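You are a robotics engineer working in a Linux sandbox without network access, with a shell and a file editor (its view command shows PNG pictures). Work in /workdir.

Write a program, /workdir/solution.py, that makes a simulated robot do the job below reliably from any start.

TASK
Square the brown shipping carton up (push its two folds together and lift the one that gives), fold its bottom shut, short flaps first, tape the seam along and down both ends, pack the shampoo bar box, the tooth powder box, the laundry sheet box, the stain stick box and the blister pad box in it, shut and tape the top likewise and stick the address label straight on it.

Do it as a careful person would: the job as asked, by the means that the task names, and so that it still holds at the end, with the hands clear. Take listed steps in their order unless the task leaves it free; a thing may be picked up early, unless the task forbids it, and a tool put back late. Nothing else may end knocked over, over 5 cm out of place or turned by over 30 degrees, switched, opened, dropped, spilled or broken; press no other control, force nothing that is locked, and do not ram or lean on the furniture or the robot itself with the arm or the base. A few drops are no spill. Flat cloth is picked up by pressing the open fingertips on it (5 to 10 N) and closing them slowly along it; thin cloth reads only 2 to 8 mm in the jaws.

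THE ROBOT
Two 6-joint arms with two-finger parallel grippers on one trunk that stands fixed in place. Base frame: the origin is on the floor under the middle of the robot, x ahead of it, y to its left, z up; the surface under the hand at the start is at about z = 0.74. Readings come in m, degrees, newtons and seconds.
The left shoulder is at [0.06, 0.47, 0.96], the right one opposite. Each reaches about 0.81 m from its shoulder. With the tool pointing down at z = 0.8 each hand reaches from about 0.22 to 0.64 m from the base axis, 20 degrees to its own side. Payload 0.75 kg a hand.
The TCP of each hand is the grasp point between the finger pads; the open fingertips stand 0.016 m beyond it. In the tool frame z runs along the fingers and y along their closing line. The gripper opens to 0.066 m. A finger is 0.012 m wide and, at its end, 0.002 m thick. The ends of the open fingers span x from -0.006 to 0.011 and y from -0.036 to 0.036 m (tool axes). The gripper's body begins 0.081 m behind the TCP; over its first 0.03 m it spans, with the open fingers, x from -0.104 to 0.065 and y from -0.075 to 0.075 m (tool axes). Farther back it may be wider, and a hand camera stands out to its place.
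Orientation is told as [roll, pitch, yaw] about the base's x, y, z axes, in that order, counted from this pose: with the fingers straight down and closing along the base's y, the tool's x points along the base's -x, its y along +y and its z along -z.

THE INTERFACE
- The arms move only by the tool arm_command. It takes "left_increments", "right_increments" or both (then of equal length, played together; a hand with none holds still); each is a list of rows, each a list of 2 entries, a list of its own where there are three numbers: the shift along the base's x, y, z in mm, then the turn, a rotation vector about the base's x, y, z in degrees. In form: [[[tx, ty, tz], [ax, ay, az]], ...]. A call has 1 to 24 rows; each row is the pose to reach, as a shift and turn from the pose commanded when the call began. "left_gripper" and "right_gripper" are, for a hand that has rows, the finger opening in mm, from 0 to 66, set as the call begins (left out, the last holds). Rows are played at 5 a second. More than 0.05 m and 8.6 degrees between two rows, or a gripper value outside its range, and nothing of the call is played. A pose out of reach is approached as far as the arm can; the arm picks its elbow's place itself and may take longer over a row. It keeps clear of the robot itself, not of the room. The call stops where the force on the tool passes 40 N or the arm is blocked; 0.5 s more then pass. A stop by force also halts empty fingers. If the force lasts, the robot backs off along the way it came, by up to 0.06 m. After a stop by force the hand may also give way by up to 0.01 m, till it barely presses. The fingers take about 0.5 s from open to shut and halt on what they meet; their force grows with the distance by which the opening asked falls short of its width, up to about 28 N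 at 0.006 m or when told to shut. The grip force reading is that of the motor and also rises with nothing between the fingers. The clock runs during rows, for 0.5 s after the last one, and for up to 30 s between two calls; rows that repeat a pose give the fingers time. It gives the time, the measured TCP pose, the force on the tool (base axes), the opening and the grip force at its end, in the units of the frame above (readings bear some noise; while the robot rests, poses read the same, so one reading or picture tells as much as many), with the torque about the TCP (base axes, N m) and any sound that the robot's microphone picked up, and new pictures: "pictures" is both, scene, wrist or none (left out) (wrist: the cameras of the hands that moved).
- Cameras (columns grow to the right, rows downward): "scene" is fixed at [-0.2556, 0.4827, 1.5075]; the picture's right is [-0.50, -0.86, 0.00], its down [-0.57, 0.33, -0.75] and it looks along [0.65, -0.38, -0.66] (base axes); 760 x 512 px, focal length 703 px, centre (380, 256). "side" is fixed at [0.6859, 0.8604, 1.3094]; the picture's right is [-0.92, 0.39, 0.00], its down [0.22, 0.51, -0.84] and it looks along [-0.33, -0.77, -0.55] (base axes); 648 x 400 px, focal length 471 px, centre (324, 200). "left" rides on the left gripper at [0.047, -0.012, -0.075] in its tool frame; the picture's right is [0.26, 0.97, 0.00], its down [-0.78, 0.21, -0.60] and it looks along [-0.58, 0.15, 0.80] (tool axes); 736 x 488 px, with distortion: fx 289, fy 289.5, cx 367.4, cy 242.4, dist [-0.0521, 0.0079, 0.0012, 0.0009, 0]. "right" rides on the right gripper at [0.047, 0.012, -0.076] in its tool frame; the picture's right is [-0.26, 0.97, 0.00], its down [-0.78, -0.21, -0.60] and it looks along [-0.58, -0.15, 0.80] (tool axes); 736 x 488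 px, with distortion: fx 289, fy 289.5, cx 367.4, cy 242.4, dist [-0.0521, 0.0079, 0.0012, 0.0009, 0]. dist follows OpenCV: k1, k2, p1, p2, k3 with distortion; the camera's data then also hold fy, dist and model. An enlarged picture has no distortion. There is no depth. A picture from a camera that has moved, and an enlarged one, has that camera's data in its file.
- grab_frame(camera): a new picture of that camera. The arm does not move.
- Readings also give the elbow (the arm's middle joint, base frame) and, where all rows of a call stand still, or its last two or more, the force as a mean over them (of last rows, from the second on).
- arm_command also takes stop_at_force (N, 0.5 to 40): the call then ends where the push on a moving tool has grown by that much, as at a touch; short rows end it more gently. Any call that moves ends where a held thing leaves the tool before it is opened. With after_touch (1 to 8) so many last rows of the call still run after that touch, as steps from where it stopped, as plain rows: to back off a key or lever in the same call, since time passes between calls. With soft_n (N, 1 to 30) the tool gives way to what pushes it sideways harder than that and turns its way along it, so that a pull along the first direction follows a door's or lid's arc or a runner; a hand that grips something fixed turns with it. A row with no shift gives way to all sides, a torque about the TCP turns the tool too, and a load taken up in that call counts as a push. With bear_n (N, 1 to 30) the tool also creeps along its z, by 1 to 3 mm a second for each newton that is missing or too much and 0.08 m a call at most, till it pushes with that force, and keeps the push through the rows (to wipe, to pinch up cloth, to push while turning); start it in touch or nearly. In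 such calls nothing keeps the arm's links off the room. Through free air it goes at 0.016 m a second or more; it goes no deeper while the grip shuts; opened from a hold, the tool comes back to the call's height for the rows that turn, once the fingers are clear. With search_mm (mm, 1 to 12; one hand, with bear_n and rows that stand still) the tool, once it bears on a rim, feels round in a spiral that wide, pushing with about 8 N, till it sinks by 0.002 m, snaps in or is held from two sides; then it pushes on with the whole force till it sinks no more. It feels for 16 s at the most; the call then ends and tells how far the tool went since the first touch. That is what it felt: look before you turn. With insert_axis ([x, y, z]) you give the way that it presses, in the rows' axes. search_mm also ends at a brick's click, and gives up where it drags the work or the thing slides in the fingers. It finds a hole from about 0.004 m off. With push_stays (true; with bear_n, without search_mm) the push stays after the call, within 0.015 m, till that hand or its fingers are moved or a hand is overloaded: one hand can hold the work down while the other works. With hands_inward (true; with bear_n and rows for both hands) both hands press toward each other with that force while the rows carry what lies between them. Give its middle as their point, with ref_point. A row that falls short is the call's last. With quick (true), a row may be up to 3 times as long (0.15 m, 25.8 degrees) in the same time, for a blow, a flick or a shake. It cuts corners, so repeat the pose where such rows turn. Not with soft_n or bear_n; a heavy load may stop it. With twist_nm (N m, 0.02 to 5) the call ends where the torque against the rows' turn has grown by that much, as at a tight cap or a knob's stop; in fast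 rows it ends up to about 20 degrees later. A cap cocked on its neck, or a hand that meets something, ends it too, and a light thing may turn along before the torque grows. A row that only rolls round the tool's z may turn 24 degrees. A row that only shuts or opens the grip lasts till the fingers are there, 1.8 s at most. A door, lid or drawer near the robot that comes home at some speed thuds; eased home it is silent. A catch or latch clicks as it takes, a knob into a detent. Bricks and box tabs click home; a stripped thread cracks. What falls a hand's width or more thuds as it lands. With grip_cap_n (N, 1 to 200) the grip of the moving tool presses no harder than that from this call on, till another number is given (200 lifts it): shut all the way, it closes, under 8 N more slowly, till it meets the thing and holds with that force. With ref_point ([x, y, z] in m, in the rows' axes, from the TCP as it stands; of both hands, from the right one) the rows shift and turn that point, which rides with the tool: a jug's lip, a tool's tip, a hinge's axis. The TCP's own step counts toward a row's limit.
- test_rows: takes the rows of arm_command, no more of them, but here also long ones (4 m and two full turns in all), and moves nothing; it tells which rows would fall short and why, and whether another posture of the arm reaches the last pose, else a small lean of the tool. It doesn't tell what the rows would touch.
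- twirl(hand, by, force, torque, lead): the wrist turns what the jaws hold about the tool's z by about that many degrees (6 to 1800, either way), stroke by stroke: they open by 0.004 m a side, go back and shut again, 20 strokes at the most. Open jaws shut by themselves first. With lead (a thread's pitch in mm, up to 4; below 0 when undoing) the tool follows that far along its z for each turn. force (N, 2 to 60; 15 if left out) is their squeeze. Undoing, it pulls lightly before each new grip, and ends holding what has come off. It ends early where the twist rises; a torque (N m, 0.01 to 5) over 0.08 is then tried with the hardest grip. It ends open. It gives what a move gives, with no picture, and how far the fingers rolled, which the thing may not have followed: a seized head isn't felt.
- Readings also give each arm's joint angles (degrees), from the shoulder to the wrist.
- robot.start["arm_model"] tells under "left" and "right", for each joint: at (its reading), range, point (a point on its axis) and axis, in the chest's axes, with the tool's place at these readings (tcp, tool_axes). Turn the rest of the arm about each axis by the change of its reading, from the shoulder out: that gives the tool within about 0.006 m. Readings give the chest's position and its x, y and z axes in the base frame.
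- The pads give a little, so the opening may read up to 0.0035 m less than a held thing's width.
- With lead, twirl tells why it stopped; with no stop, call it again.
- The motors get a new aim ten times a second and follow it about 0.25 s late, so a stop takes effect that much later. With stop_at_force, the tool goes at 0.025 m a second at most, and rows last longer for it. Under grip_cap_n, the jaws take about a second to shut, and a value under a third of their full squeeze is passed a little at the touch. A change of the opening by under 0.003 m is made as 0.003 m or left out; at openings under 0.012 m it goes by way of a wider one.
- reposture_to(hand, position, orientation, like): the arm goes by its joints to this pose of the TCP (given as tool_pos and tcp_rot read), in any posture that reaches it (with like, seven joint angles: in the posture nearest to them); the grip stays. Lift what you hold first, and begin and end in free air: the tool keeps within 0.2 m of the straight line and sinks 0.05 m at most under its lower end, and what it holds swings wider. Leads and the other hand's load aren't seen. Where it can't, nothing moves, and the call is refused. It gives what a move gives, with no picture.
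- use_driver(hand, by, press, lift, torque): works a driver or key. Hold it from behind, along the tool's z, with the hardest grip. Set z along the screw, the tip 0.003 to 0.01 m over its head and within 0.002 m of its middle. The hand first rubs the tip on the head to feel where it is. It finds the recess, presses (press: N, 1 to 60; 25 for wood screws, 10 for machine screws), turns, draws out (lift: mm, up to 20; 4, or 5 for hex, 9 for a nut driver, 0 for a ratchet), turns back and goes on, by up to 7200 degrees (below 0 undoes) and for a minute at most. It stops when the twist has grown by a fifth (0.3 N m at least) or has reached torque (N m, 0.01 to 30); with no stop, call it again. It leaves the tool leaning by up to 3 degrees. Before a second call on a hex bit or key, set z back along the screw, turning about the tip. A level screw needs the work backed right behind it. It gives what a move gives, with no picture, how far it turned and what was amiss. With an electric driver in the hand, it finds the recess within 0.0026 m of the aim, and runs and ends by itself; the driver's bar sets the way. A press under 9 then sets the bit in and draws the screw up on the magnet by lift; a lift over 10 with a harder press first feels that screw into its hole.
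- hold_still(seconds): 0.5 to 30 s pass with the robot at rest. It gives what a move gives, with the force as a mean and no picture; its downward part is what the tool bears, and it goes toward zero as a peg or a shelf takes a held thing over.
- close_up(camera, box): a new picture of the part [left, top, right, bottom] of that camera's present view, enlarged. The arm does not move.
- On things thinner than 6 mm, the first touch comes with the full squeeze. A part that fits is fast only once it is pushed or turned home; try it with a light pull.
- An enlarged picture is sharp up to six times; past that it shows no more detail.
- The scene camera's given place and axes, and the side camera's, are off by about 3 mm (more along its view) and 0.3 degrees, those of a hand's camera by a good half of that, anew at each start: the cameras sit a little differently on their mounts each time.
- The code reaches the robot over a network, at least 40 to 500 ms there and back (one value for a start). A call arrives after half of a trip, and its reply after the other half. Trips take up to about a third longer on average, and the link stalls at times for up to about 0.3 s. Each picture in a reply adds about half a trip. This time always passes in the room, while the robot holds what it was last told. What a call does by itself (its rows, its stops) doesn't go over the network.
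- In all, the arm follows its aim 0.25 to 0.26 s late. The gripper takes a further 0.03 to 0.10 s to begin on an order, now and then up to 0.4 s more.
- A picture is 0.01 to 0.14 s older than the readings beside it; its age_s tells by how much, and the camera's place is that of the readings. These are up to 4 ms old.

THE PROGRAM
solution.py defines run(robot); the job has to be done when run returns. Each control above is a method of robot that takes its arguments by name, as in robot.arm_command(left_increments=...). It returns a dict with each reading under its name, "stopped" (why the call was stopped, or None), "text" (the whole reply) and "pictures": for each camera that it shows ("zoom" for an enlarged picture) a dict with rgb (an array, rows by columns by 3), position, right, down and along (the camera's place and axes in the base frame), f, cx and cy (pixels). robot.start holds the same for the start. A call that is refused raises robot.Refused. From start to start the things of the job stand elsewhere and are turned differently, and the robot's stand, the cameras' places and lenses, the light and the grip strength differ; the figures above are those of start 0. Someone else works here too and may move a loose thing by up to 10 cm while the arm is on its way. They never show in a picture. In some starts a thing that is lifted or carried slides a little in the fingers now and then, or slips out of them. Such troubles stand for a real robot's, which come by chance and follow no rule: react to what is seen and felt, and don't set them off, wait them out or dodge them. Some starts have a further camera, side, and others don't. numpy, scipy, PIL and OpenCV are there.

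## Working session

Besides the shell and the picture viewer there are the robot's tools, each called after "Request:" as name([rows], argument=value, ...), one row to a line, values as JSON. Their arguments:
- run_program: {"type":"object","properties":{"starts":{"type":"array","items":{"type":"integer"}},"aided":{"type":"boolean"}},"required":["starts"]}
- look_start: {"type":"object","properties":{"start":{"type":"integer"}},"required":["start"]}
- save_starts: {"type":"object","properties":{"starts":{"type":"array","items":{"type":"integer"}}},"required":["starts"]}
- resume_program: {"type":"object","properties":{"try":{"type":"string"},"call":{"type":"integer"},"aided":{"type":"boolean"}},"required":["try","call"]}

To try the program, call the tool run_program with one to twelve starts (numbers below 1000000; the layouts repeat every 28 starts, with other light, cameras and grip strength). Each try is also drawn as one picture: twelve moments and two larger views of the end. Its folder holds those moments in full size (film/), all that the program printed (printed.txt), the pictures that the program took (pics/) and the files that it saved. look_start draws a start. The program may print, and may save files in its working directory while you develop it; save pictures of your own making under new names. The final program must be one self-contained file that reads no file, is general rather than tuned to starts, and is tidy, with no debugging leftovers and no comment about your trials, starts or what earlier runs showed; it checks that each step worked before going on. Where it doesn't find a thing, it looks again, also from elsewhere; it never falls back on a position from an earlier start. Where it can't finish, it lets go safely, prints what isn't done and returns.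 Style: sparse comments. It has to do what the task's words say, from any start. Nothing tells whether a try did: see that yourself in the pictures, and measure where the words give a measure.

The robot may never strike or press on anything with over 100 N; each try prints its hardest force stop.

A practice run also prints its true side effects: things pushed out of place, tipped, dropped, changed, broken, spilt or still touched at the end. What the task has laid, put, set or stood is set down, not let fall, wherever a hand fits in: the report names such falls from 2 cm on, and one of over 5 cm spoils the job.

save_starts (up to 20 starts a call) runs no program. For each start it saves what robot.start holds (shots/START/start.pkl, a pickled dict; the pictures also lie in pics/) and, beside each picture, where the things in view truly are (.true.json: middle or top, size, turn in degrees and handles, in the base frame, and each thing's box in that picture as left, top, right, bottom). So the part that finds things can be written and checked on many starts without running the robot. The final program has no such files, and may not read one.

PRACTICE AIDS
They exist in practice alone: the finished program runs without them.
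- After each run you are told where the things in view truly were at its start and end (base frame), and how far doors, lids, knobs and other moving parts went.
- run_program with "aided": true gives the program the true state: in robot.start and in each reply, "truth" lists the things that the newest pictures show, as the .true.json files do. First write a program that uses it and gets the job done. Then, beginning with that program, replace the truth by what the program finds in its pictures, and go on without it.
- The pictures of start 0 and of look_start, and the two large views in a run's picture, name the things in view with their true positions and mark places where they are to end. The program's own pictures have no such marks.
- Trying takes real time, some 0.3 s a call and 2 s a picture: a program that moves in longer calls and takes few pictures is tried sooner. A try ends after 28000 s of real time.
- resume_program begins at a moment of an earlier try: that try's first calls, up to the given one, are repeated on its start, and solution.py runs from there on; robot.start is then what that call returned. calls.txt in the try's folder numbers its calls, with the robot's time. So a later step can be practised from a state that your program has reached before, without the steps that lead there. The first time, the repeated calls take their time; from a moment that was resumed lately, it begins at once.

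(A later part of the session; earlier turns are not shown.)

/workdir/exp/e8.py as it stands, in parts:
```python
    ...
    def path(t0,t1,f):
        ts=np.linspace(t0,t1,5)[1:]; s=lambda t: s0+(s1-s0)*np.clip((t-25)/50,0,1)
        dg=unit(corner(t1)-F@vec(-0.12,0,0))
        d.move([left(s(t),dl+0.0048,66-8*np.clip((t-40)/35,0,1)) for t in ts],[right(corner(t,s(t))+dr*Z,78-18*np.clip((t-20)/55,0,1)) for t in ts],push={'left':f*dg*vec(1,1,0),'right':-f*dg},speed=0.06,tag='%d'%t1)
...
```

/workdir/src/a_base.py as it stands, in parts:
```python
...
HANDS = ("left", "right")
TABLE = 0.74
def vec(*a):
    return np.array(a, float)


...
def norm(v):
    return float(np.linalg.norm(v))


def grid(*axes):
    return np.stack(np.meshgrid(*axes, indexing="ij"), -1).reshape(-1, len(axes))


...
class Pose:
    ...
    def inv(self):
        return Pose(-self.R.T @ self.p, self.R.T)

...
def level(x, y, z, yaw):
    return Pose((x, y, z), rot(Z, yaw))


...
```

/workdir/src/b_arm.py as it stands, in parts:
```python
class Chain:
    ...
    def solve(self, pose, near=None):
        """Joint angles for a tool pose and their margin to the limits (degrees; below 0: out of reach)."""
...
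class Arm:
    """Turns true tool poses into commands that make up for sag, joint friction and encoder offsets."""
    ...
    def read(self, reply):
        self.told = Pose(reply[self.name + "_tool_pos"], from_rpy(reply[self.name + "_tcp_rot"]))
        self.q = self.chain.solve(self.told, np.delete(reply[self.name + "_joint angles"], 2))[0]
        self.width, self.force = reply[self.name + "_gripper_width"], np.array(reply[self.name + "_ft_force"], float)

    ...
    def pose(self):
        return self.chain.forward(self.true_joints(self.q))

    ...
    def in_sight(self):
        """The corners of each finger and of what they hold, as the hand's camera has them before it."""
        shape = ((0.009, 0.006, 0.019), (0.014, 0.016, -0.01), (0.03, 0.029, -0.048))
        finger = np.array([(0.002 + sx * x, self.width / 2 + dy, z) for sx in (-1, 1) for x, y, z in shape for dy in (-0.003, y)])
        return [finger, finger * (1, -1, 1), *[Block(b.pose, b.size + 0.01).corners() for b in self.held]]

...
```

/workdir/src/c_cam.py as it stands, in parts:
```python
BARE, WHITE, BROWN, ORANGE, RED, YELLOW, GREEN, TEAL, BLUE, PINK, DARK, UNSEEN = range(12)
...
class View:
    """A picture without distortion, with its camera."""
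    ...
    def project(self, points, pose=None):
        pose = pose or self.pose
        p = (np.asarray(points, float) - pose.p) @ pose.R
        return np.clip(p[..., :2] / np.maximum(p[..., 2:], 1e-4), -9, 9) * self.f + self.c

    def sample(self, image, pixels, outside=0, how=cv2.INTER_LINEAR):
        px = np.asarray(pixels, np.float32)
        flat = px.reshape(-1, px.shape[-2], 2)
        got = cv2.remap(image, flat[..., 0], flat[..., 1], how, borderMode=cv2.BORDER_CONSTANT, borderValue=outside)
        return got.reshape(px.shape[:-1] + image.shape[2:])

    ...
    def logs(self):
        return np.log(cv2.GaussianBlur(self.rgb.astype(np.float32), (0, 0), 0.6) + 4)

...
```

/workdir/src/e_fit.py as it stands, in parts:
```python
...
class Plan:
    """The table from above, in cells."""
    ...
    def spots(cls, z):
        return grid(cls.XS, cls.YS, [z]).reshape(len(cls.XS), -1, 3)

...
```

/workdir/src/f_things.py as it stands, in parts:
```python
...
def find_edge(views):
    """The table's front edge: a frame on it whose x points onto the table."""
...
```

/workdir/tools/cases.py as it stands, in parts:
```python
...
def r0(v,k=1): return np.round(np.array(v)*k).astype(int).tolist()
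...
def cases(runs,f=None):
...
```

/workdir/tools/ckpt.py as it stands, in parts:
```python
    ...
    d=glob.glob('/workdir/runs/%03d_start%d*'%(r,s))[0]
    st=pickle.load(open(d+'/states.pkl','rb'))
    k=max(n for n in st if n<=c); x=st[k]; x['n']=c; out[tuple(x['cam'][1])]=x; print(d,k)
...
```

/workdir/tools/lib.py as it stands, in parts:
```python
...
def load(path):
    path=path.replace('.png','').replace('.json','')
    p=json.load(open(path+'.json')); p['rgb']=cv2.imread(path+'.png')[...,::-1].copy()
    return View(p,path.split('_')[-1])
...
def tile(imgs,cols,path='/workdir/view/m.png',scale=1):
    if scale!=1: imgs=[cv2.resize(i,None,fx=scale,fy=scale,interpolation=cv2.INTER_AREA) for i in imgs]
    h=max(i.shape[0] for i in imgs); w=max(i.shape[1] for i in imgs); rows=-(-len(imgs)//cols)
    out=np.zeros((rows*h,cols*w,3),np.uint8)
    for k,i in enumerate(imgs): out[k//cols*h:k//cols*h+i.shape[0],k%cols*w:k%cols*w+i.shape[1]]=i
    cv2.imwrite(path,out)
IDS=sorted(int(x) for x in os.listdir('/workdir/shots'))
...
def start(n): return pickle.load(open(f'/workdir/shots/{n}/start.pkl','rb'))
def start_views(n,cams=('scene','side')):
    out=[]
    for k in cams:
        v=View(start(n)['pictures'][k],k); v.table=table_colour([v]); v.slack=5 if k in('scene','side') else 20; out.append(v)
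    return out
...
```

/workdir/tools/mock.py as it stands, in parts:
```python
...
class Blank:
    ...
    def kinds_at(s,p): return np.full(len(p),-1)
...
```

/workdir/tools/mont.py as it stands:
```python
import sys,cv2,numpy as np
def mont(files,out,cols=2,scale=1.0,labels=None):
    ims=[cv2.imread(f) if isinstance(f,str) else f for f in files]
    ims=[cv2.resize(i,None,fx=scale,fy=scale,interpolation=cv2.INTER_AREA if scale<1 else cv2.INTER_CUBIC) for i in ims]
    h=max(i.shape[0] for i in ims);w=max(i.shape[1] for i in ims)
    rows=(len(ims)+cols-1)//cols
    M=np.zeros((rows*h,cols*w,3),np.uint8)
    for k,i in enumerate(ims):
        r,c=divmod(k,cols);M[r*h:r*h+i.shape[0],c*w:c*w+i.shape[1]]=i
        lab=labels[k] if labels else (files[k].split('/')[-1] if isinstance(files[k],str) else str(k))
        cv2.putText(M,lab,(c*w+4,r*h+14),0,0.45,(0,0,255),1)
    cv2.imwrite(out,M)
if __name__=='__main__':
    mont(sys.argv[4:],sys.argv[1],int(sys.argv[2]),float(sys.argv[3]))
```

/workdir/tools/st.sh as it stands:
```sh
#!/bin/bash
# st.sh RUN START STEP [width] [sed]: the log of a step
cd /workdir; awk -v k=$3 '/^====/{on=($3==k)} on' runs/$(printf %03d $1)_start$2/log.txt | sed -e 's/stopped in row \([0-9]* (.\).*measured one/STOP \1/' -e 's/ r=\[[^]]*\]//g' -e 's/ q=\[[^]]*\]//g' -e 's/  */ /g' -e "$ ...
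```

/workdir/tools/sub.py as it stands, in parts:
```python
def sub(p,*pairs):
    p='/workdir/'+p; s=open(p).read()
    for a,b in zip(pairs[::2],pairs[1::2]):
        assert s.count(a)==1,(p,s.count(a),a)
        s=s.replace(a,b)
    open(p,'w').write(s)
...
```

```bash
cd /workdir; python tools/mont.py view/m.png 2 1 runs/064_start41/pics/000_scene.png runs/064_start41/pics/000_side.png 2>&1 || ls runs/064_start41/pics | head; tools/st.sh 64 41 2 200 | grep -v "see " | grep -E "pick:1[5-9]|set_down:4|put_down:3|====" | head -20; cat src/f_things.py
```

```text
==== [25] 2 make room t=26 rt=149
[33] pick:18 | l [310 51 817] d=[-0.7 -0.6 -2.3] F=[-1 0 -8] w=49.1 
[34] put_down:3 | l [468 542 818] d=[0.2 1.6 -1.1] F=[2 0 2] w=49.1 
[51] pick:18 | l [423 88 821] d=[1.2 -0.4 -0.5] F=[0 0 -7] w=44.3 
[52] put_down:3 | l [470 560 820] d=[1.9 0.1 -0.6] F=[2 1 2] w=44.3 
[68] pick:18 | l [519 170 817] d=[0.4 -2.0 -0.3] F=[0 0 -6] w=33.2 
[69] put_down:3 | l [449 640 817] d=[1.2 0.1 0.0] F=[10 4 -4] w=33.2 
[85] pick:18 | r [642 -179 818] d=[0.1 1.1 1.0] F=[7 2 -6] w=47.0 
[87] put_down:3 | r [295 -84 830] d=[0.4 0.6 1.4] F=[5 12 -5] w=47.0 
[104] pick:18 | l [308 -109 828] d=[-0.2 -1.2 -0.5] F=[0 -1 -5] w=47.0 
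[105] put_down:3 | l [470 520 817] d=[2.0 0.2 -0.4] F=[8 1 -3] w=47.0 
LONG, SHORT, CARD = 0.24, 0.17, 0.0035
HALF_LONG, HALF_SHORT, FLAP, HALF = 0.051, 0.047, 0.086, 0.1366
TOP = HALF_LONG + CARD
FRONT, RIGHT, BACK, LEFT = range(4)
STAGES = OPEN, SHORT_IN, LONG_IN, SPRUNG, SHUT = (0, 0, 0, 0), (0, 56, 0, 56), (30, 80, 30, 80), (52, 87, 52, 87), (90, 90, 90, 90)
FLAT = Block((0, 0, 0.0062), (LONG + SHORT + 0.002, 2 * HALF - 0.002, 0.0085))
BOXES = {"shampoo bar": (GREEN, (0.07, 0.05, 0.034)), "tooth powder": (TEAL, (0.07, 0.045, 0.036)), "laundry sheet": (BLUE, (0.1, 0.052, 0.03)),
         "stain stick": (YELLOW, (0.095, 0.034, 0.032)), "blister pad": (PINK, (0.08, 0.048, 0.026))}
GUN_LEVEL, LABEL_LEVEL = TABLE + 0.029, TABLE + 0.075
GUN = [Block((-0.0885, -0.016, 0.003), (0.13, 0.02, 0.032)), Block(level(0.1227, -0.026, 0.003, -44.6), (0.075, 0.004, 0.048))]
GUN += [Block(level(0.0356, 0.012, 0.003, a), (0.101, 0.02, 0.046)) for a in np.arange(0, 180, 22.5)]
GUN_HULL = [Block((-0.0885, -0.016, 0), (0.13, 0.024, 0.044)), Block((0.0356, 0, 0), (0.1, 0.12, 0.058)), Block((0.12, -0.028, 0), (0.07, 0.07, 0.058))]
LABEL = Block((0, 0, 0), (0.114, 0.076, 0.0004))
FEEDER = Block((0.026, 0, -0.038), (0.118, 0.12, 0.075))
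CARDBOARD = weigh(([BROWN], 1), ([ORANGE], 0.8), ([BARE, WHITE], -1), ([GREEN, TEAL, BLUE, PINK], -0.7))
GUN_COLOURS = weigh(([RED, ORANGE], 1), ([PINK], 0.5), ([BARE, WHITE], -1), ([BROWN], -0.7))


def nudged(pose, x):
    return Pose(pose.p + vec(x[0], x[1], 0) / 1000, rot(Z, x[2]) @ pose.R)


def place(views, blocks, weights, guess, reach=25, spacing=0.01):
    """Slide and turn a thing on the table till it fits the pictures."""
    fit = Fit(views, lambda x: [b.at(nudged(guess, x)) for b in blocks], vec(40, 40, 25), weights, reach, spacing)
    fit.pose = nudged(guess, fit.x)
    return fit


def best_of(fits, share=0.5, support=12):
    """The first of the fits that is plainly right, else the best one that will do."""
    best = None
    for fit in fits:
        if fit.share > share and fit.support >= support and fit.doubt[:2].max() < 9 and (not best or fit.share > best.share):
            best = fit
            if fit.share > 0.85:
                break
    return best


def share_of(views, block, *colours):
    """How much of the block shows these colours, where it is in sight."""
    kinds = np.concatenate([v.kinds_at(block.pose @ (grid(*[np.linspace(-0.48, 0.48, 6)] * 3) * block.size)) for v in views])
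    return np.isin(kinds, colours).sum() / (np.sum(kinds < DARK) + 10)


def find_flat(views):
    """The flat carton's middle, its x toward the fold that gives. That is the end farther from the slots of the upper face."""
    places = Plan.search(Plan.evidence(views, CARDBOARD, TABLE + 0.01), [FLAT], np.arange(-150, 30, 5))
    fit = best_of(place(views, [FLAT], CARDBOARD, level(x, y, TABLE, yaw), 40, 0.015) for x, y, yaw in places)
    if fit:
        def slots(pose):
            dips = []
            for v in views:
                spots = pose @ grid(-0.035 + np.linspace(-0.012, 0.012, 25), np.r_[-0.12:-0.06:8j, 0.06:0.12:8j], [0.012]).reshape(25, -1, 3)
                light, card = v.sample(v.logs[..., 0], v.project(spots)), (v.kinds_at(spots) == BROWN)[[0, 1, -2, -1]].all(0)
                dips += list((np.median(light, 0) - light.min(0))[card])
            return np.median(dips) if len(dips) > 3 else np.nan

        other = fit.pose.turned(Z, 180)
        return other if slots(other) > 1.5 * slots(fit.pose) + 0.05 else fit.pose


def find_box(views, name, near=None):
    """A box as it lies: a block whose x is the longer side of its footprint."""
    colour, (a, b, c) = BOXES[name]
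    weights = weigh(([colour], 1), ([WHITE], 0.7 if colour == BLUE else 0.3), ([BARE], -1), ([BROWN], -0.7))
    if colour == BLUE:
        weights[PINK] = 0.6

    def fitted(size, guess):
        fit = place(views, [Block((0, 0, 0), size)], weights, guess, 15, 0.006)
        fit.block, fit.share = Block(fit.pose, size), fit.share - 0.08 * (size[2] != c)
        fit.share *= share_of(views, fit.block, colour) > 0.08
        return fit

    def tries():
        if near:
            yield fitted(near.size, near.pose)
        own = cv2.GaussianBlur(Plan.evidence(views, weigh((range(DARK), -0.01), ([colour], 1)), TABLE + c), (0, 0), 5)
        own = cv2.dilate(own, cv2.getStructuringElement(cv2.MORPH_ELLIPSE, (35, 35))) if colour == BLUE else own
        evidence = np.where(own > 0.25 * own.max(), Plan.evidence(views, weights, TABLE + c), np.float32(-1))
        for size in ((a, b, c), (a, c, b), (b, c, a)):
            for x, y, yaw in Plan.search(evidence, [Block((0, 0, 0), size)], np.arange(0, 180, 15), 2 if size[2] == c else 1):
                yield fitted(size, level(x, y, TABLE + size[2] / 2, yaw))

    fit = best_of(tries())
    return fit and fit.block


def find_gun(views, near=None):
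    def fitted(guess):
        fit = place(views, GUN, GUN_COLOURS, guess)
        fit.share *= share_of(views, GUN[0].at(fit.pose), RED) > 0.5
        return fit

    def tries():
        if near:
            yield fitted(near)
        for x, y, yaw in Plan.search(Plan.evidence(views, GUN_COLOURS, GUN_LEVEL + 0.015), GUN, np.arange(-180, 180, 10), 3):
            yield fitted(level(x, y, GUN_LEVEL, yaw))

    fit = best_of(tries(), 0.45, 20)
    return fit and fit.pose


def find_label(views, near=None):
    """The label's middle, its x pointing from the free end into the dark feeder."""
    def fitted(guess):
        steep = [v for v in views if v.steepness(guess.p) > 0.4] or views
        fit = place(steep, [LABEL], weigh(([WHITE], 1), ([DARK], -1), ([BARE], -0.7)), guess, 15, 0.006)
        rim = np.vstack([grid(np.linspace(-0.015, 0.07, 8), (-0.05, 0.05), [0]), grid([0.072], np.linspace(-0.04, 0.04, 8), [0])])
        around = np.concatenate([v.kinds_at(fit.pose @ rim) for v in steep])
        fit.share *= np.sum(around == DARK) > 0.7 * np.sum(around != UNSEEN)
        return fit

    def tries():
        if near:
            yield fitted(near)
        evidence = Plan.evidence(views, weigh((range(DARK), 0.2), ([WHITE], 1), ([DARK], -1)), LABEL_LEVEL)
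        for x, y, yaw in Plan.search(evidence, [LABEL], np.arange(-180, 180, 10), 4, FEEDER):
            yield fitted(level(x, y, LABEL_LEVEL, yaw))

    fit = best_of(tries(), 0.55)
    return fit and fit.pose


def find_edge(views):
    """The table's front edge: a frame on it whose x points onto the table."""
    spots, steps = Plan.spots(TABLE), 0
    for v in views:
        logs, bare = v.sample(v.logs, v.project(spots)), v.kinds_at(spots) == BARE
        step = np.linalg.norm(np.roll(logs, -1, 0) - np.roll(logs, 1, 0), axis=2)
        steps += np.clip(step - 0.06, 0, 0.25) * np.roll(bare, -2, 0) * np.roll(bare, -5, 0) * (np.roll(logs[..., 1], 2, 0) > 3.6)
    line = grid([0], np.arange(-0.55, 0.55, 0.008), [0])
    return max((level(x, 0, TABLE, yaw) for x in np.arange(0.14, 0.4, 0.004) for yaw in range(-12, 13)), key=lambda e: Plan.read(steps, e @ line).sum())
```

```bash
cd /workdir; ls runs/064_start41/pics | head -30 | tr '\n' ' '; cat tools/mont.py; cat src/e_fit.py | sed -n 1,60p; cat tools/cases.py
```

```text
000_left.json 000_left.png 000_right.json 000_right.png 000_scene.json 000_scene.png 000_side.json 000_side.png 001_scene.json 001_scene.png 002_side.json 002_side.png 003_scene.json 003_scene.png 004_side.json 004_side.png 006_left.json 006_left.png 007_right.json 007_right.png 010_left.json 010_left.png 011_right.json 011_right.png 013_left.json 013_left.png 014_right.json 014_right.png 017_left.json 017_left.png import sys,cv2,numpy as np
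def mont(files,out,cols=2,scale=1.0,labels=None):
    ims=[cv2.imread(f) if isinstance(f,str) else f for f in files]
    ims=[cv2.resize(i,None,fx=scale,fy=scale,interpolation=cv2.INTER_AREA if scale<1 else cv2.INTER_CUBIC) for i in ims]
    h=max(i.shape[0] for i in ims);w=max(i.shape[1] for i in ims)
    rows=(len(ims)+cols-1)//cols
    M=np.zeros((rows*h,cols*w,3),np.uint8)
    for k,i in enumerate(ims):
        r,c=divmod(k,cols);M[r*h:r*h+i.shape[0],c*w:c*w+i.shape[1]]=i
        lab=labels[k] if labels else (files[k].split('/')[-1] if isinstance(files[k],str) else str(k))
        cv2.putText(M,lab,(c*w+4,r*h+14),0,0.45,(0,0,255),1)
    cv2.imwrite(out,M)
if __name__=='__main__':
    mont(sys.argv[4:],sys.argv[1],int(sys.argv[2]),float(sys.argv[3]))
def refine(residuals, x, spread, scale, rounds=2, worth=1):
    """Robust Gauss-Newton fit of x, held near 0 by its spread."""
    x = np.array(x, float)
    for _ in range(rounds):
        r = residuals(x)
        J = np.column_stack([(residuals(x + 0.01 * d) - r) / 0.01 for d in np.eye(len(x))])
        step = np.zeros(len(x))
        for _ in range(5):
            w = worth / (1 + ((r + J @ step) / scale) ** 2) / scale ** 2
            H = J.T @ (J * w[:, None]) + np.diag(spread ** -2.0)
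            step = -np.linalg.solve(H, J.T @ (w * r) + x / spread ** 2)
        x += step
    return x, np.sqrt(np.diag(np.linalg.inv(H)))


class Outline:
    """Points on the edges of some blocks, and where pictures show the rim of their silhouette."""

    def __init__(self, blocks, weights, spacing):
        self.weights, rows = weights, []
        for k, block in enumerate(blocks):
            for axis, bit in enumerate((4, 2, 1)):
                n = round(block.size[axis] / spacing)
                rows += [(8 * k + a, 8 * k + a + bit, (i + 0.5) / n) for a in range(8) if not a & bit for i in range(n)]
        self.a, self.b, self.s = map(np.array, zip(*rows))

    def points(self, blocks):
        corners = np.vstack([b.corners() for b in blocks])
        return corners[self.a] + self.s[:, None] * (corners[self.b] - corners[self.a])

    def rim(self, view, blocks, off):
        """Which points lie on the silhouette's rim, their pixels, outward normals and pixels per mm."""
        corners, points = np.vstack([b.corners() for b in blocks]), self.points(blocks)
        both, part = np.vstack([points, corners]), np.r_[self.a, :len(corners)] // 8
        depth, px = view.depth(both), view.project(both)
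        mask = np.zeros(view.rgb.shape[:2], np.uint8)
        for k in range(len(blocks)):
            hull = px[(part == k) & (depth > 0.02)]
            if len(hull) > 2:
                cv2.fillConvexPoly(mask, cv2.convexHull((16 * hull).astype(np.int32)), 1, shift=4)
        px, depth = px[:len(points)], depth[:len(points)]
        t = view.project(points + 0.01 * (corners[self.b] - corners[self.a])) - px
        n = t[:, ::-1] * (1, -1) / (np.linalg.norm(t, axis=1, keepdims=True) + 1e-9)
        side = np.subtract(*(view.sample(mask, px + d * n, 9, cv2.INTER_NEAREST).astype(int) for d in (-1.7, 1.7)))
        k = np.nonzero((np.abs(side) == 1) & (depth > 0.04))[0]
        zoom = view.f[0] / depth[k] / 1000
        n = n[k] * side[k, None]
        return k, px[k] + zoom[:, None] * off[:2] + n * off[2], n, zoom

    def across(self, view, px, n, steps):
        return self.weights[view.sample(view.kinds, px[:, None] + steps[..., None] * n[:, None], UNSEEN, cv2.INTER_NEAREST)]

    def find(self, view, blocks, off, reach):
        """Look across the rim, as far as `reach` mm, for where the thing's colours give way to others."""
        k, px, n, zoom = self.rim(view, blocks, off)
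        if not len(k):
            return k, px, n, zoom
        pitch = np.maximum(reach * zoom, 3)[:, None] / 12
        steps = np.arange(-19.5, 20) * pitch
        total = np.cumsum(self.across(view, px, n, steps), 1)
"""Replays finder calls of runs: cases(RUNS) yields dicts with views, a, k, want."""
exec(open('/workdir/tools/lib.py').read())
def r0(v,k=1): return np.round(np.array(v)*k).astype(int).tolist()
def back(v):
    if isinstance(v,tuple) and v and v[0] in('Pose','Block','Carton'):
        o=object.__new__(globals()[v[0]]); vars(o).update({k:back(x) for k,x in v[1].items()}); return o
    return [back(x) for x in v] if isinstance(v,list) else v
def cases(runs,f=None):
    for r in runs:
        for d in sorted(glob.glob('/workdir/runs/%03d_start%s'%((r,'*') if isinstance(r,int) else r))):
            if not os.path.exists(d+'/cases.pkl'): continue
            calls=[int(l.split()[0]) for l in open(d+'/calls.txt') if 'grab' in l or 'close' in l]
            pics=[p for p in sorted(glob.glob(d+'/pics/*.png'),key=lambda p:int(os.path.basename(p).split('_')[0])) if '/000_' not in p]
            where=dict(zip(calls[::-1],pics[::-1])); cache={}
            for i,c in enumerate(pickle.load(open(d+'/cases.pkl','rb'))):
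                if f and c['f']!=f: continue
                def views(c=c,where=where,cache=cache):
                    out=[]
                    for m in c['views']:
                        key=m['n'],tuple(np.round(m['table'])),m['slack']
                        if key not in cache:
                            if len(cache)>20: cache.clear()
                            v=load(where[m['n']]); vars(v).update({k:back(x) if k in('pose','mount') else x for k,x in m.items()}); v.path=where[m['n']]; cache[key]=v
                        out.append(cache[key])
                    return out
                want=back(c['want'])
                if want is not None and c['f'] not in('find_held_gun','calibrate'):
                    if isinstance(want,Pose): want=want.moved(c['err'])
                    else: want.pose=want.pose.moved(c['err'])
                yield dict(c,views=views,a=back(c['a']),want=want,tag='%s#%d s%d'%(d.split('/')[-1].replace('_start','/'),i,c['step']))
P=lambda o:getattr(o,'pose',o)
def judge(c,got):
    w=c['want']
    if w is None: return 'notruth' if not got else 'notruth found %s'%r0(P(got).p,1000),0
    if not got: return 'NONE',99
    d,t=P(got).p-P(w).p,wrap(P(got).yaw-P(w).yaw,180 if c['f']=='find_box' else 360)
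    return '%s/%.0f'%(r0(d,1000),t),max(1000*norm(d),1.5*abs(t))
def show(c,got,blocks,cols=3,scale=0.6,kinds=False,crop=None,path='/workdir/view/m.png'):
    imgs=[]
    for v in c['views']():
        for img in [v.rgb[...,::-1].copy()]+([PAL[v.kinds]] if kinds else []):
            if c['want'] is not None: draw(v,blocks(c['want']),img,(0,255,0))
            if got: draw(v,blocks(got),img,(255,0,255))
            if crop:
                p=P(c['want'] or got).p; px=v.project(p); h=int(crop*v.f[0]/max(v.depth(p),0.05))+5
                if v.depth(p)<0 or (px<0).any() or (px>v.size).any(): continue
                img=cv2.resize(cv2.getRectSubPix(img,(2*h,2*h),tuple(map(float,px))),(300,300),interpolation=cv2.INTER_CUBIC)
            imgs.append(img)
    tile(imgs,cols,path,1 if crop else scale)
if __name__=='__main__':
    f=sys.argv[1]; errs=[]; t0=time.time()
    for c in cases([int(r) if r.isdigit() else (int(r.split('/')[0]),r.split('/')[1]) for r in sys.argv[2:]],f):
        got=globals()[f](c['views'](),*c['a'],**c['k']); s,e=judge(c,got)
        if c['want'] is not None: errs.append(e)
        if e>float(os.environ.get('E',7)): print(c['tag'],c['k'].get('name') or (c['a'][0] if f=='find_box' else ''),len(c['views']()),s)
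    print(f,len(errs),'median %.1f'%np.median(errs),'p90 %.1f'%np.percentile(errs,90),'%.0fs'%(time.time()-t0))
```

View /workdir/view/m.png

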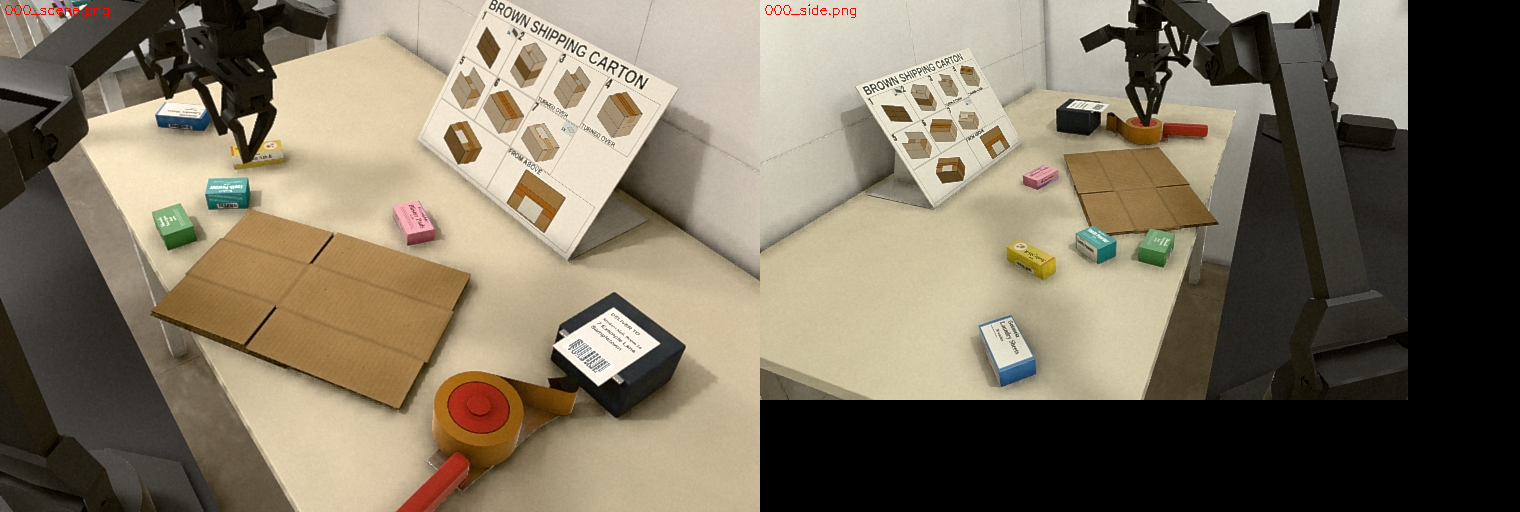

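```bash
cd /workdir; sed -n 60,142p src/e_fit.py; cat tools/lib.py; ls -d runs/06[0-3]_* runs/05[5-9]_* | tr '\n' ' '
```

```text
        total = np.cumsum(self.across(view, px, n, steps), 1)
        inner, outer = (total[:, 6:-6] - total[:, :-12]) / 6, (total[:, 12:] - total[:, 6:-6]) / 6
        places = steps[:, 6:-6] + pitch / 2
        best, rows = ((inner - outer) * (1 - 0.4 * (places / pitch / 14) ** 2)).argmax(1), np.arange(len(k))
        good = (inner[rows, best] > 0.45) & (outer[rows, best] < -0.45)
        return k[good], (px + places[rows, best, None] * n)[good], n[good], zoom[good]

    def agreement(self, views, blocks, offs):
        """The share of the rim in sight that the pictures bear out, and how many points do."""
        good = bad = 0
        for view, off in zip(views, offs):
            k, px, n, zoom = self.rim(view, blocks, off)
            if len(k):
                inner, outer = self.across(view, px, n, np.maximum(4 * zoom, 2.5)[:, None] * (-1, 1)).T
                good, bad = good + np.sum((inner > 0) & (outer < 0)), bad + np.sum((inner < 0) | (outer > 0.9))
        return good / (good + bad + 3), good


class Fit:
    """A shape, given as blocks by its parameters, fitted to its silhouettes. Each picture may be a little off and its colours may bleed."""

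    def __init__(self, views, shape, spread, weights, reach=25, spacing=0.012):
        outline, m = Outline(shape(np.zeros(len(spread))), weights, spacing), len(spread)
        spread = np.r_[spread, np.ravel([(v.slack, v.slack, 0.7) for v in views])]
        x = np.zeros(len(spread))
        for far in [reach] + [r for r in (40, 25, 15, 9, 5, 4) if r <= reach]:
            blocks = shape(x[:m])
            seen = [outline.find(v, blocks, off, far) for v, off in zip(views, x[m:].reshape(-1, 3))]
            points = outline.points(blocks)
            slopes = np.array([(outline.points(shape(x[:m] + 0.1 * d)) - points) / 0.1 for d in np.eye(m)])

            def residuals(y, x=x):
                moved = points + np.tensordot(y[:m] - x[:m], slopes, 1)
                return np.concatenate([(((v.project(moved[k]) - px) * n).sum(1) + off[2]) / zoom + n @ off[:2]
                                       for v, (k, px, n, zoom), off in zip(views, seen, y[m:].reshape(-1, 3))])

            worth = np.concatenate([np.minimum(zoom, 1) * 15 / (len(k) + 30) for k, px, n, zoom in seen])
            x, doubt = refine(residuals, x, spread, max(far / 3, 1.5), 1, worth)
        self.x, self.doubt, self.offs = x[:m], doubt[:m], x[m:].reshape(-1, 3)
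        self.share, self.support = outline.agreement(views, shape(self.x), self.offs)


class Plan:
    """The table from above, in cells."""

    CELL = 0.004
    XS, YS = np.arange(0.12, 0.92, CELL), np.arange(-0.8, 0.8, CELL)

    @classmethod
    def spots(cls, z):
        return grid(cls.XS, cls.YS, [z]).reshape(len(cls.XS), -1, 3)

    @classmethod
    def evidence(cls, views, weights, z):
        """What the pictures say of each cell at that height. Steep views count most."""
        spots = cls.spots(z)
        votes = np.array([weights[v.kinds_at(spots)] for v in views])
        say = np.array([v.steepness(spots) ** 2 for v in views]) * (votes != 0)
        return ((votes * say).sum(0) / (say.sum(0) + 0.15)).astype(np.float32)

    @classmethod
    def search(cls, evidence, blocks, yaws, count=1, setting=None):
        """The likeliest places (x, y, yaw) for the footprint of the blocks, which stands out from its setting."""
        half = int((max(np.linalg.norm(b.corners()[:, :2], axis=1).max() for b in blocks + [setting or blocks[0]]) + 0.012) / cls.CELL) + 1
        span, scores = cls.CELL * np.arange(-half, half + 1), []
        for yaw in yaws:
            cells = grid(span, span, [0]) @ rot(Z, yaw)
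            gap = lambda b: b.distance(cells + b.pose.p[2] * Z).reshape(len(span), -1)
            off = np.min([gap(b) for b in blocks], 0)
            inside, around = off <= 0, (off > 0) & (gap(setting) < 0 if setting else off < 0.012)
            kernel = inside / inside.sum() - (1 if setting else 0.5) * around / around.sum()
            scores.append(cv2.filter2D(evidence, -1, kernel.astype(np.float32), borderType=cv2.BORDER_CONSTANT))
        best, turn, places = np.max(scores, 0), np.argmax(scores, 0), []
        for _ in range(count):
            i, j = np.unravel_index(best.argmax(), best.shape)
            places.append((cls.XS[i], cls.YS[j], yaws[turn[i, j]]))
            best[max(i - 10, 0):i + 11, max(j - 10, 0):j + 11] = -9
        return places

    @classmethod
    def read(cls, chart, points):
        i, j = (np.clip(np.rint((points[..., k] - axis[0]) / cls.CELL).astype(int), 0, len(axis) - 1) for k, axis in enumerate((cls.XS, cls.YS)))
        return chart[i, j]
import sys,pickle,json,glob,os,time,numpy as np
for f in sorted(glob.glob('/workdir/src/*.py')):
    if os.path.basename(f)[0]<=os.environ.get('UPTO','z'): exec(compile(open(f).read(),f,'exec'))
np.set_printoptions(precision=2,suppress=True,linewidth=220)
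PAL=np.array([(170,200,210),(255,255,255),(40,90,150),(0,140,255),(0,0,255),(0,255,255),(0,200,0),(200,200,0),(255,0,0),(255,0,255),(30,30,30),(90,90,90)],np.uint8)
def load(path):
    path=path.replace('.png','').replace('.json','')
    p=json.load(open(path+'.json')); p['rgb']=cv2.imread(path+'.png')[...,::-1].copy()
    return View(p,path.split('_')[-1])
def draw(v,blocks,img=None,col=(0,0,255),scale=1):
    if img is None: img=cv2.resize(v.rgb[...,::-1],None,fx=scale,fy=scale,interpolation=cv2.INTER_CUBIC)
    for b in blocks:
        c=b.corners()
        if v.depth(c).min()<0.01: continue
        px=np.round(((v.project(c)+0.5)*scale-0.5)*16).astype(np.int32)
        for a in range(8):
            for bit in(1,2,4):
                if not a&bit: cv2.line(img,tuple(px[a].tolist()),tuple(px[a+bit].tolist()),col,1,cv2.LINE_AA,4)
    return img
def tile(imgs,cols,path='/workdir/view/m.png',scale=1):
    if scale!=1: imgs=[cv2.resize(i,None,fx=scale,fy=scale,interpolation=cv2.INTER_AREA) for i in imgs]
    h=max(i.shape[0] for i in imgs); w=max(i.shape[1] for i in imgs); rows=-(-len(imgs)//cols)
    out=np.zeros((rows*h,cols*w,3),np.uint8)
    for k,i in enumerate(imgs): out[k//cols*h:k//cols*h+i.shape[0],k%cols*w:k%cols*w+i.shape[1]]=i
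    cv2.imwrite(path,out)
IDS=sorted(int(x) for x in os.listdir('/workdir/shots'))
def truth(n):
    th={}
    for m in IDS:
        if m%28==n%28:
            for f in glob.glob(f'/workdir/shots/{m}/pics/*.true.json'):
                for t in json.load(open(f))['things']: th[t['name'].replace('brown shipping carton','C').strip()]=t
    return th
def start(n): return pickle.load(open(f'/workdir/shots/{n}/start.pkl','rb'))
def start_views(n,cams=('scene','side')):
    out=[]
    for k in cams:
        v=View(start(n)['pictures'][k],k); v.table=table_colour([v]); v.slack=5 if k in('scene','side') else 20; out.append(v)
    return out
def flat_from(th):
    if 'C' in th: t=th['C']; return Pose([*t['centre'][:2],0.74],rot(Z,t['yaw']))
    t=th['C left wall']; R=rot(Z,heading(t['axis'])+90); return Pose(vec(*t['centre'][:2],0.74)+0.035*R[:,0],R)
def flat_of(n): return flat_from(truth(n))
runs/055_start9 runs/056_start9 runs/057_start9 runs/058_start9 runs/059_start9 runs/061_start0 runs/061_start4 runs/061_start9 runs/062_start1 runs/062_start19 runs/062_start2 runs/062_start22 runs/062_start3 runs/062_start5 runs/063_start12 runs/063_start14 runs/063_start19 runs/063_start2 runs/063_start24 runs/063_start3 
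```

```bash
cd /workdir; cat > tools/plane.py <<'E'
exec(open('/workdir/tools/lib.py').read())
imgs=[]
for n in range(28):
    m=next(i for i in IDS if i%28==n)
    vs=start_views(m,[c for c in ('scene','side') if c in start(m)['pictures']])
    sp=Plan.spots(TABLE); out=[]
    for v in vs:
        im=v.sample(v.rgb,v.project(sp))[::-1,::-1,::-1][:, :220].copy()
        out.append(im)
    im=np.hstack(out)
    for y in (0.4,0.6):
        for o in (0,220): cv2.line(im,(o+int((0.8-y)/0.004),0),(o+int((0.8-y)/0.004),200),(0,0,255),1)
    cv2.putText(im,str(n),(3,14),0,0.5,(0,0,255),2); imgs.append(im)
tile(imgs,4,scale=0.9)
E
python tools/plane.py
```

```text
(no output)
```

View /workdir/view/m.png

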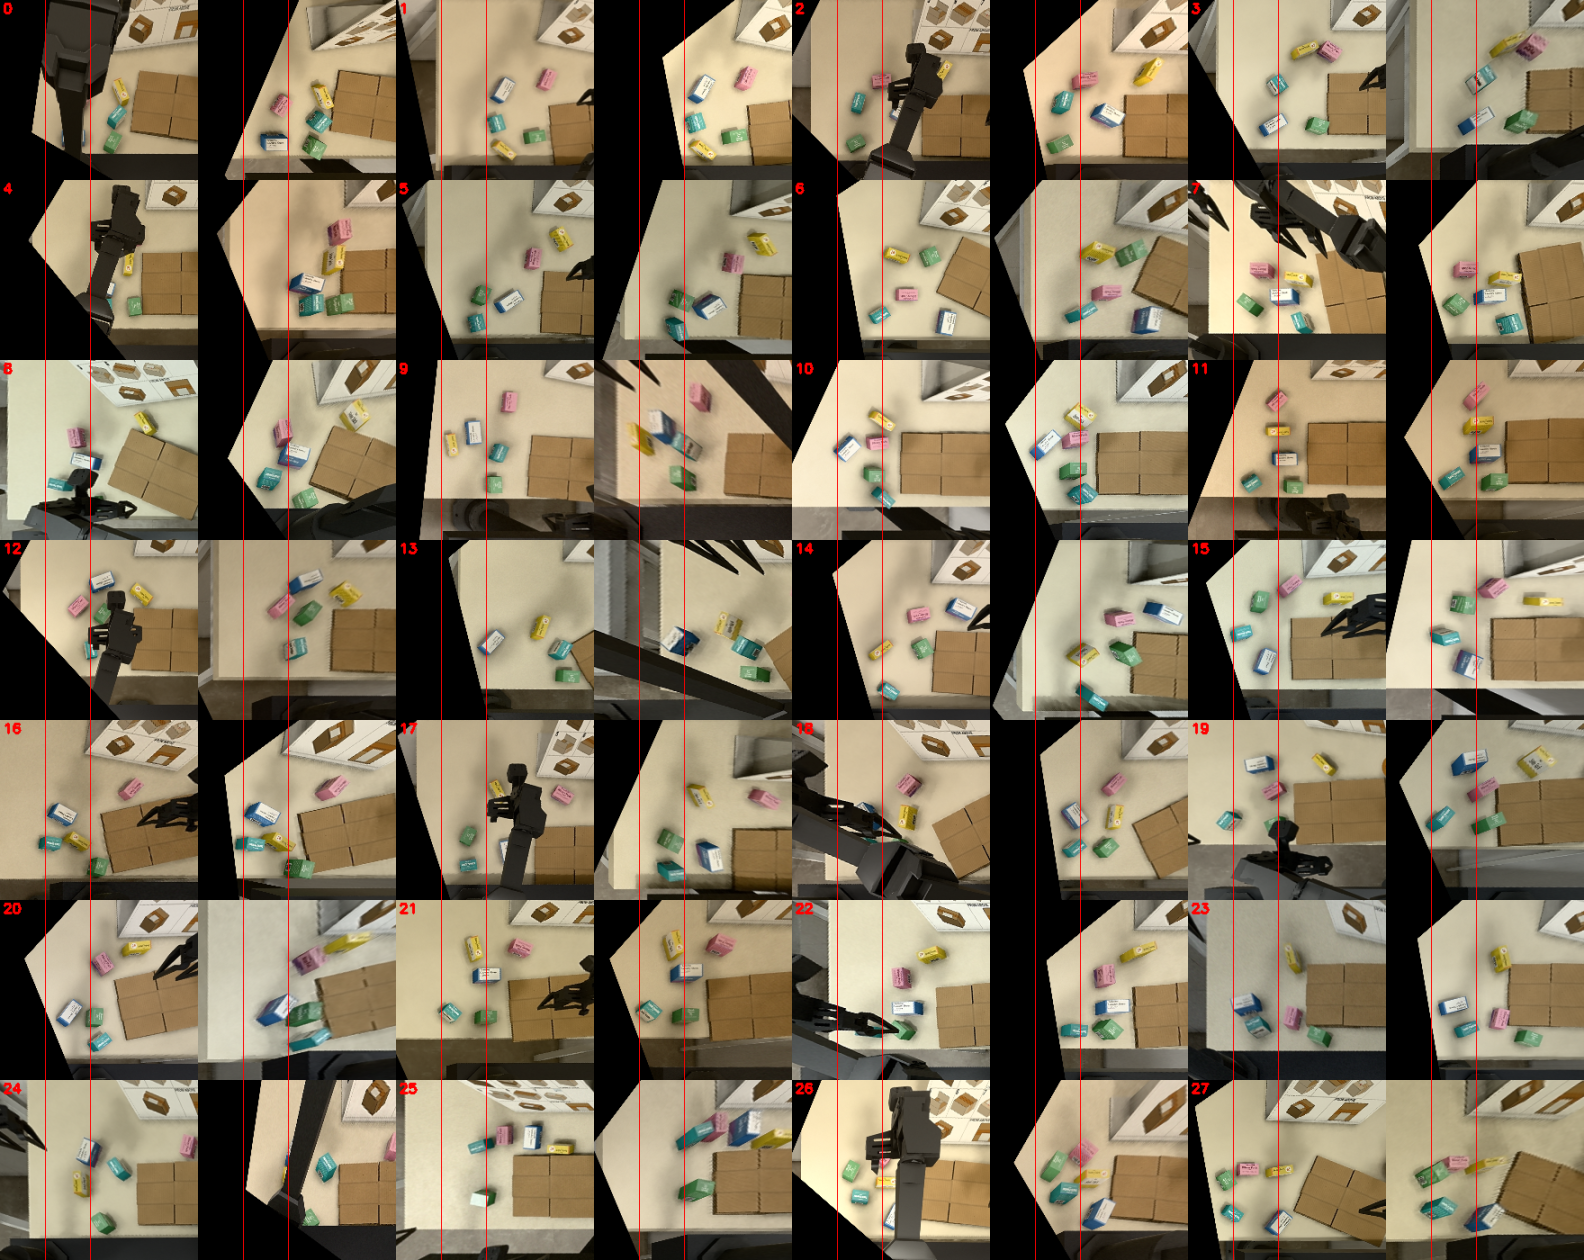

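```bash
cd /workdir; cat tools/sub.py; cat > tools/ends.py <<'E'
__name__='x'
exec(open('/workdir/tools/cases.py').read())
def back2(v):
    if isinstance(v,tuple):
        if v[0]=='arr': return np.array(v[1])
        o=object.__new__(globals()[v[0]]); vars(o).update(back2(v[1])); return o
    if isinstance(v,dict): return {k:back2(x) for k,x in v.items()}
    return [back2(x) for x in v] if isinstance(v,list) else v
def survey_views(d):
    st=pickle.load(open(d+'/states.pkl','rb')); ks=sorted(st); s=back2(st[ks[2]])
    calls=[int(l.split()[0]) for l in open(d+'/calls.txt') if 'grab' in l or 'close' in l]
    pics=[p for p in sorted(glob.glob(d+'/pics/*.png'),key=lambda p:int(os.path.basename(p).split('_')[0])) if '/000_' not in p]
    S=start(0); out=[]
    for n,p in zip(calls,pics):
        if ks[1]<n<=ks[2]:
            v=load(p); v.table=s['own']['tables'][v.name]
            if v.name in HANDS:
                arm=Arm(v.name,S); mount=arm.told.inv()@View(S['pictures'][v.name],v.name).told
                arm.offset=s['arms'][v.name]['offset']; arm.q=arm.chain.solve(v.told@mount.inv())[0]; arm.width=0.066
                v.pose,v.hidden=arm.pose@mount,[arm.pose@q for q in arm.in_sight()]
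            v.pose=v.pose@s['own']['mounts'][v.name]; out.append(v)
    return out,s
imgs=[]
for d in sorted(glob.glob('/workdir/runs/06[1-9]_start*')):
    try: vs,s=survey_views(d)
    except Exception as e: print(d,e); continue
    t=find_table(vs)
    print(d[-11:],len(vs),r0(t[0].p,1000),round(t[0].yaw),round(t[1],3))
    sp=Plan.spots(TABLE); v=[v for v in vs if v.name=='left'][1]
    im=v.sample(v.rgb,v.project(sp))[::-1,::-1,::-1][:,:200].copy()
    px=lambda p:(int((0.8-p[1])/0.004)-1,int((0.92-p[0])/0.004)-1)
    cv2.line(im,px(t[0]@vec(0,t[1],0)),px(t[0]@vec(0.2,t[1],0)),(0,0,255),1)
    cv2.putText(im,d.split('start')[1],(3,14),0,0.5,(0,0,255),2); imgs.append(im)
tile(imgs,7)
E
python - <<'E'
exec(open('/workdir/tools/sub.py').read())
s=open('/workdir/src/f_things.py').read()
i=s.index('def find_edge(views):')
s=s[:i]+'''def find_table(views):
    """A frame on the table's front edge whose x points onto the table, and how far the table runs to the left of it."""
    spots = Plan.spots(TABLE)
    plans = [(v.sample(v.logs, v.project(spots)), v.kinds_at(spots) == BARE) for v in views]

    def rims(axis, way):
        onward = lambda chart, cells: np.roll(chart, -way * cells, axis)
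        return sum(np.clip(np.linalg.norm(onward(logs, 1) - onward(logs, -1), axis=2) - 0.06, 0, 0.25)
                   * onward(bare, 2) * onward(bare, 5) * (onward(logs[..., 1], -2) > 3.6) for logs, bare in plans)

    front, line = rims(0, 1), grid([0], np.arange(-0.55, 0.55, 0.008), [0])
    edge = max((level(x, 0, TABLE, yaw) for x in np.arange(0.14, 0.4, 0.004) for yaw in range(-12, 13)), key=lambda e: Plan.read(front, e @ line).sum())
    ys = np.arange(0.3, 0.78, 0.004)
    ends = np.median(Plan.read(cv2.dilate(rims(1, -1), np.ones((1, 5))), edge @ grid(np.arange(0.02, 0.45, 0.008), ys, [0])).reshape(-1, len(ys)), 0)
    print(ends.max().round(2), np.sort(ends)[-25].round(2), end=' ')
    return edge, ys[ends.argmax()] if ends.max() > 0.05 else ys[-1]
'''
open('/workdir/src/f_things.py','w').write(s)
E
python tools/ends.py
```

```text
def sub(p,*pairs):
    p='/workdir/'+p; s=open(p).read()
    for a,b in zip(pairs[::2],pairs[1::2]):
        assert s.count(a)==1,(p,s.count(a),a)
        s=s.replace(a,b)
    open(p,'w').write(s)
def between(p,a,b,new):
    p='/workdir/'+p; s=open(p).read(); i=s.index(a); j=s.index(b,i) if b else len(s)
    open(p,'w').write(s[:i]+new+s[j:])
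0.25 0.03 /061_start0 6 [220, 0, 740] 0 0.444
0.25 0.01 /061_start4 6 [252, 0, 740] 0 0.644
0.5 0.04 /061_start9 6 [304, 0, 740] 0 0.696
0.5 0.0 /062_start1 6 [220, 0, 740] 0 0.596
0.21 0.02 062_start19 6 [356, 0, 740] 0 0.356
0.5 0.03 /062_start2 6 [228, 0, 740] 0 0.696
0.5 0.01 062_start22 6 [260, 0, 740] 0 0.648
0.5 0.02 /062_start3 6 [260, 0, 740] 0 0.644
0.38 0.01 /062_start5 6 [212, 0, 740] 0 0.656
0.75 0.25 063_start12 14 [308, 0, 740] 1 0.696
0.5 0.0 063_start14 6 [180, 0, 740] 0 0.648
0.21 0.01 063_start19 6 [356, 0, 740] 0 0.356
0.5 0.03 /063_start2 6 [228, 0, 740] 0 0.696
0.5 0.01 063_start24 6 [232, 0, 740] 0 0.648
0.5 0.02 /063_start3 6 [260, 0, 740] 0 0.644
0.5 0.03 064_start28 6 [220, 0, 740] 0 0.696
0.5 0.01 064_start29 6 [220, 0, 740] 0 0.596
0.5 0.04 064_start30 6 [228, 0, 740] 0 0.696
0.25 0.0 064_start32 6 [252, 0, 740] 0 0.648
0.25 0.0 064_start33 6 [204, 0, 740] 0 0.644
0.59 0.02 064_start34 6 [204, 0, 740] 0 0.6
0.5 0.02 064_start35 6 [220, 0, 740] 0 0.7
0.45 0.06 064_start37 6 [304, 0, 740] 0 0.7
0.26 0.03 064_start38 6 [260, 0, 740] 0 0.384
0.75 0.06 064_start41 6 [248, 0, 740] 0 0.508
0.12 0.02 064_start47 6 [356, 0, 740] 0 0.368
0.09 0.02 064_start49 6 [300, 0, 740] 0 0.404
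```

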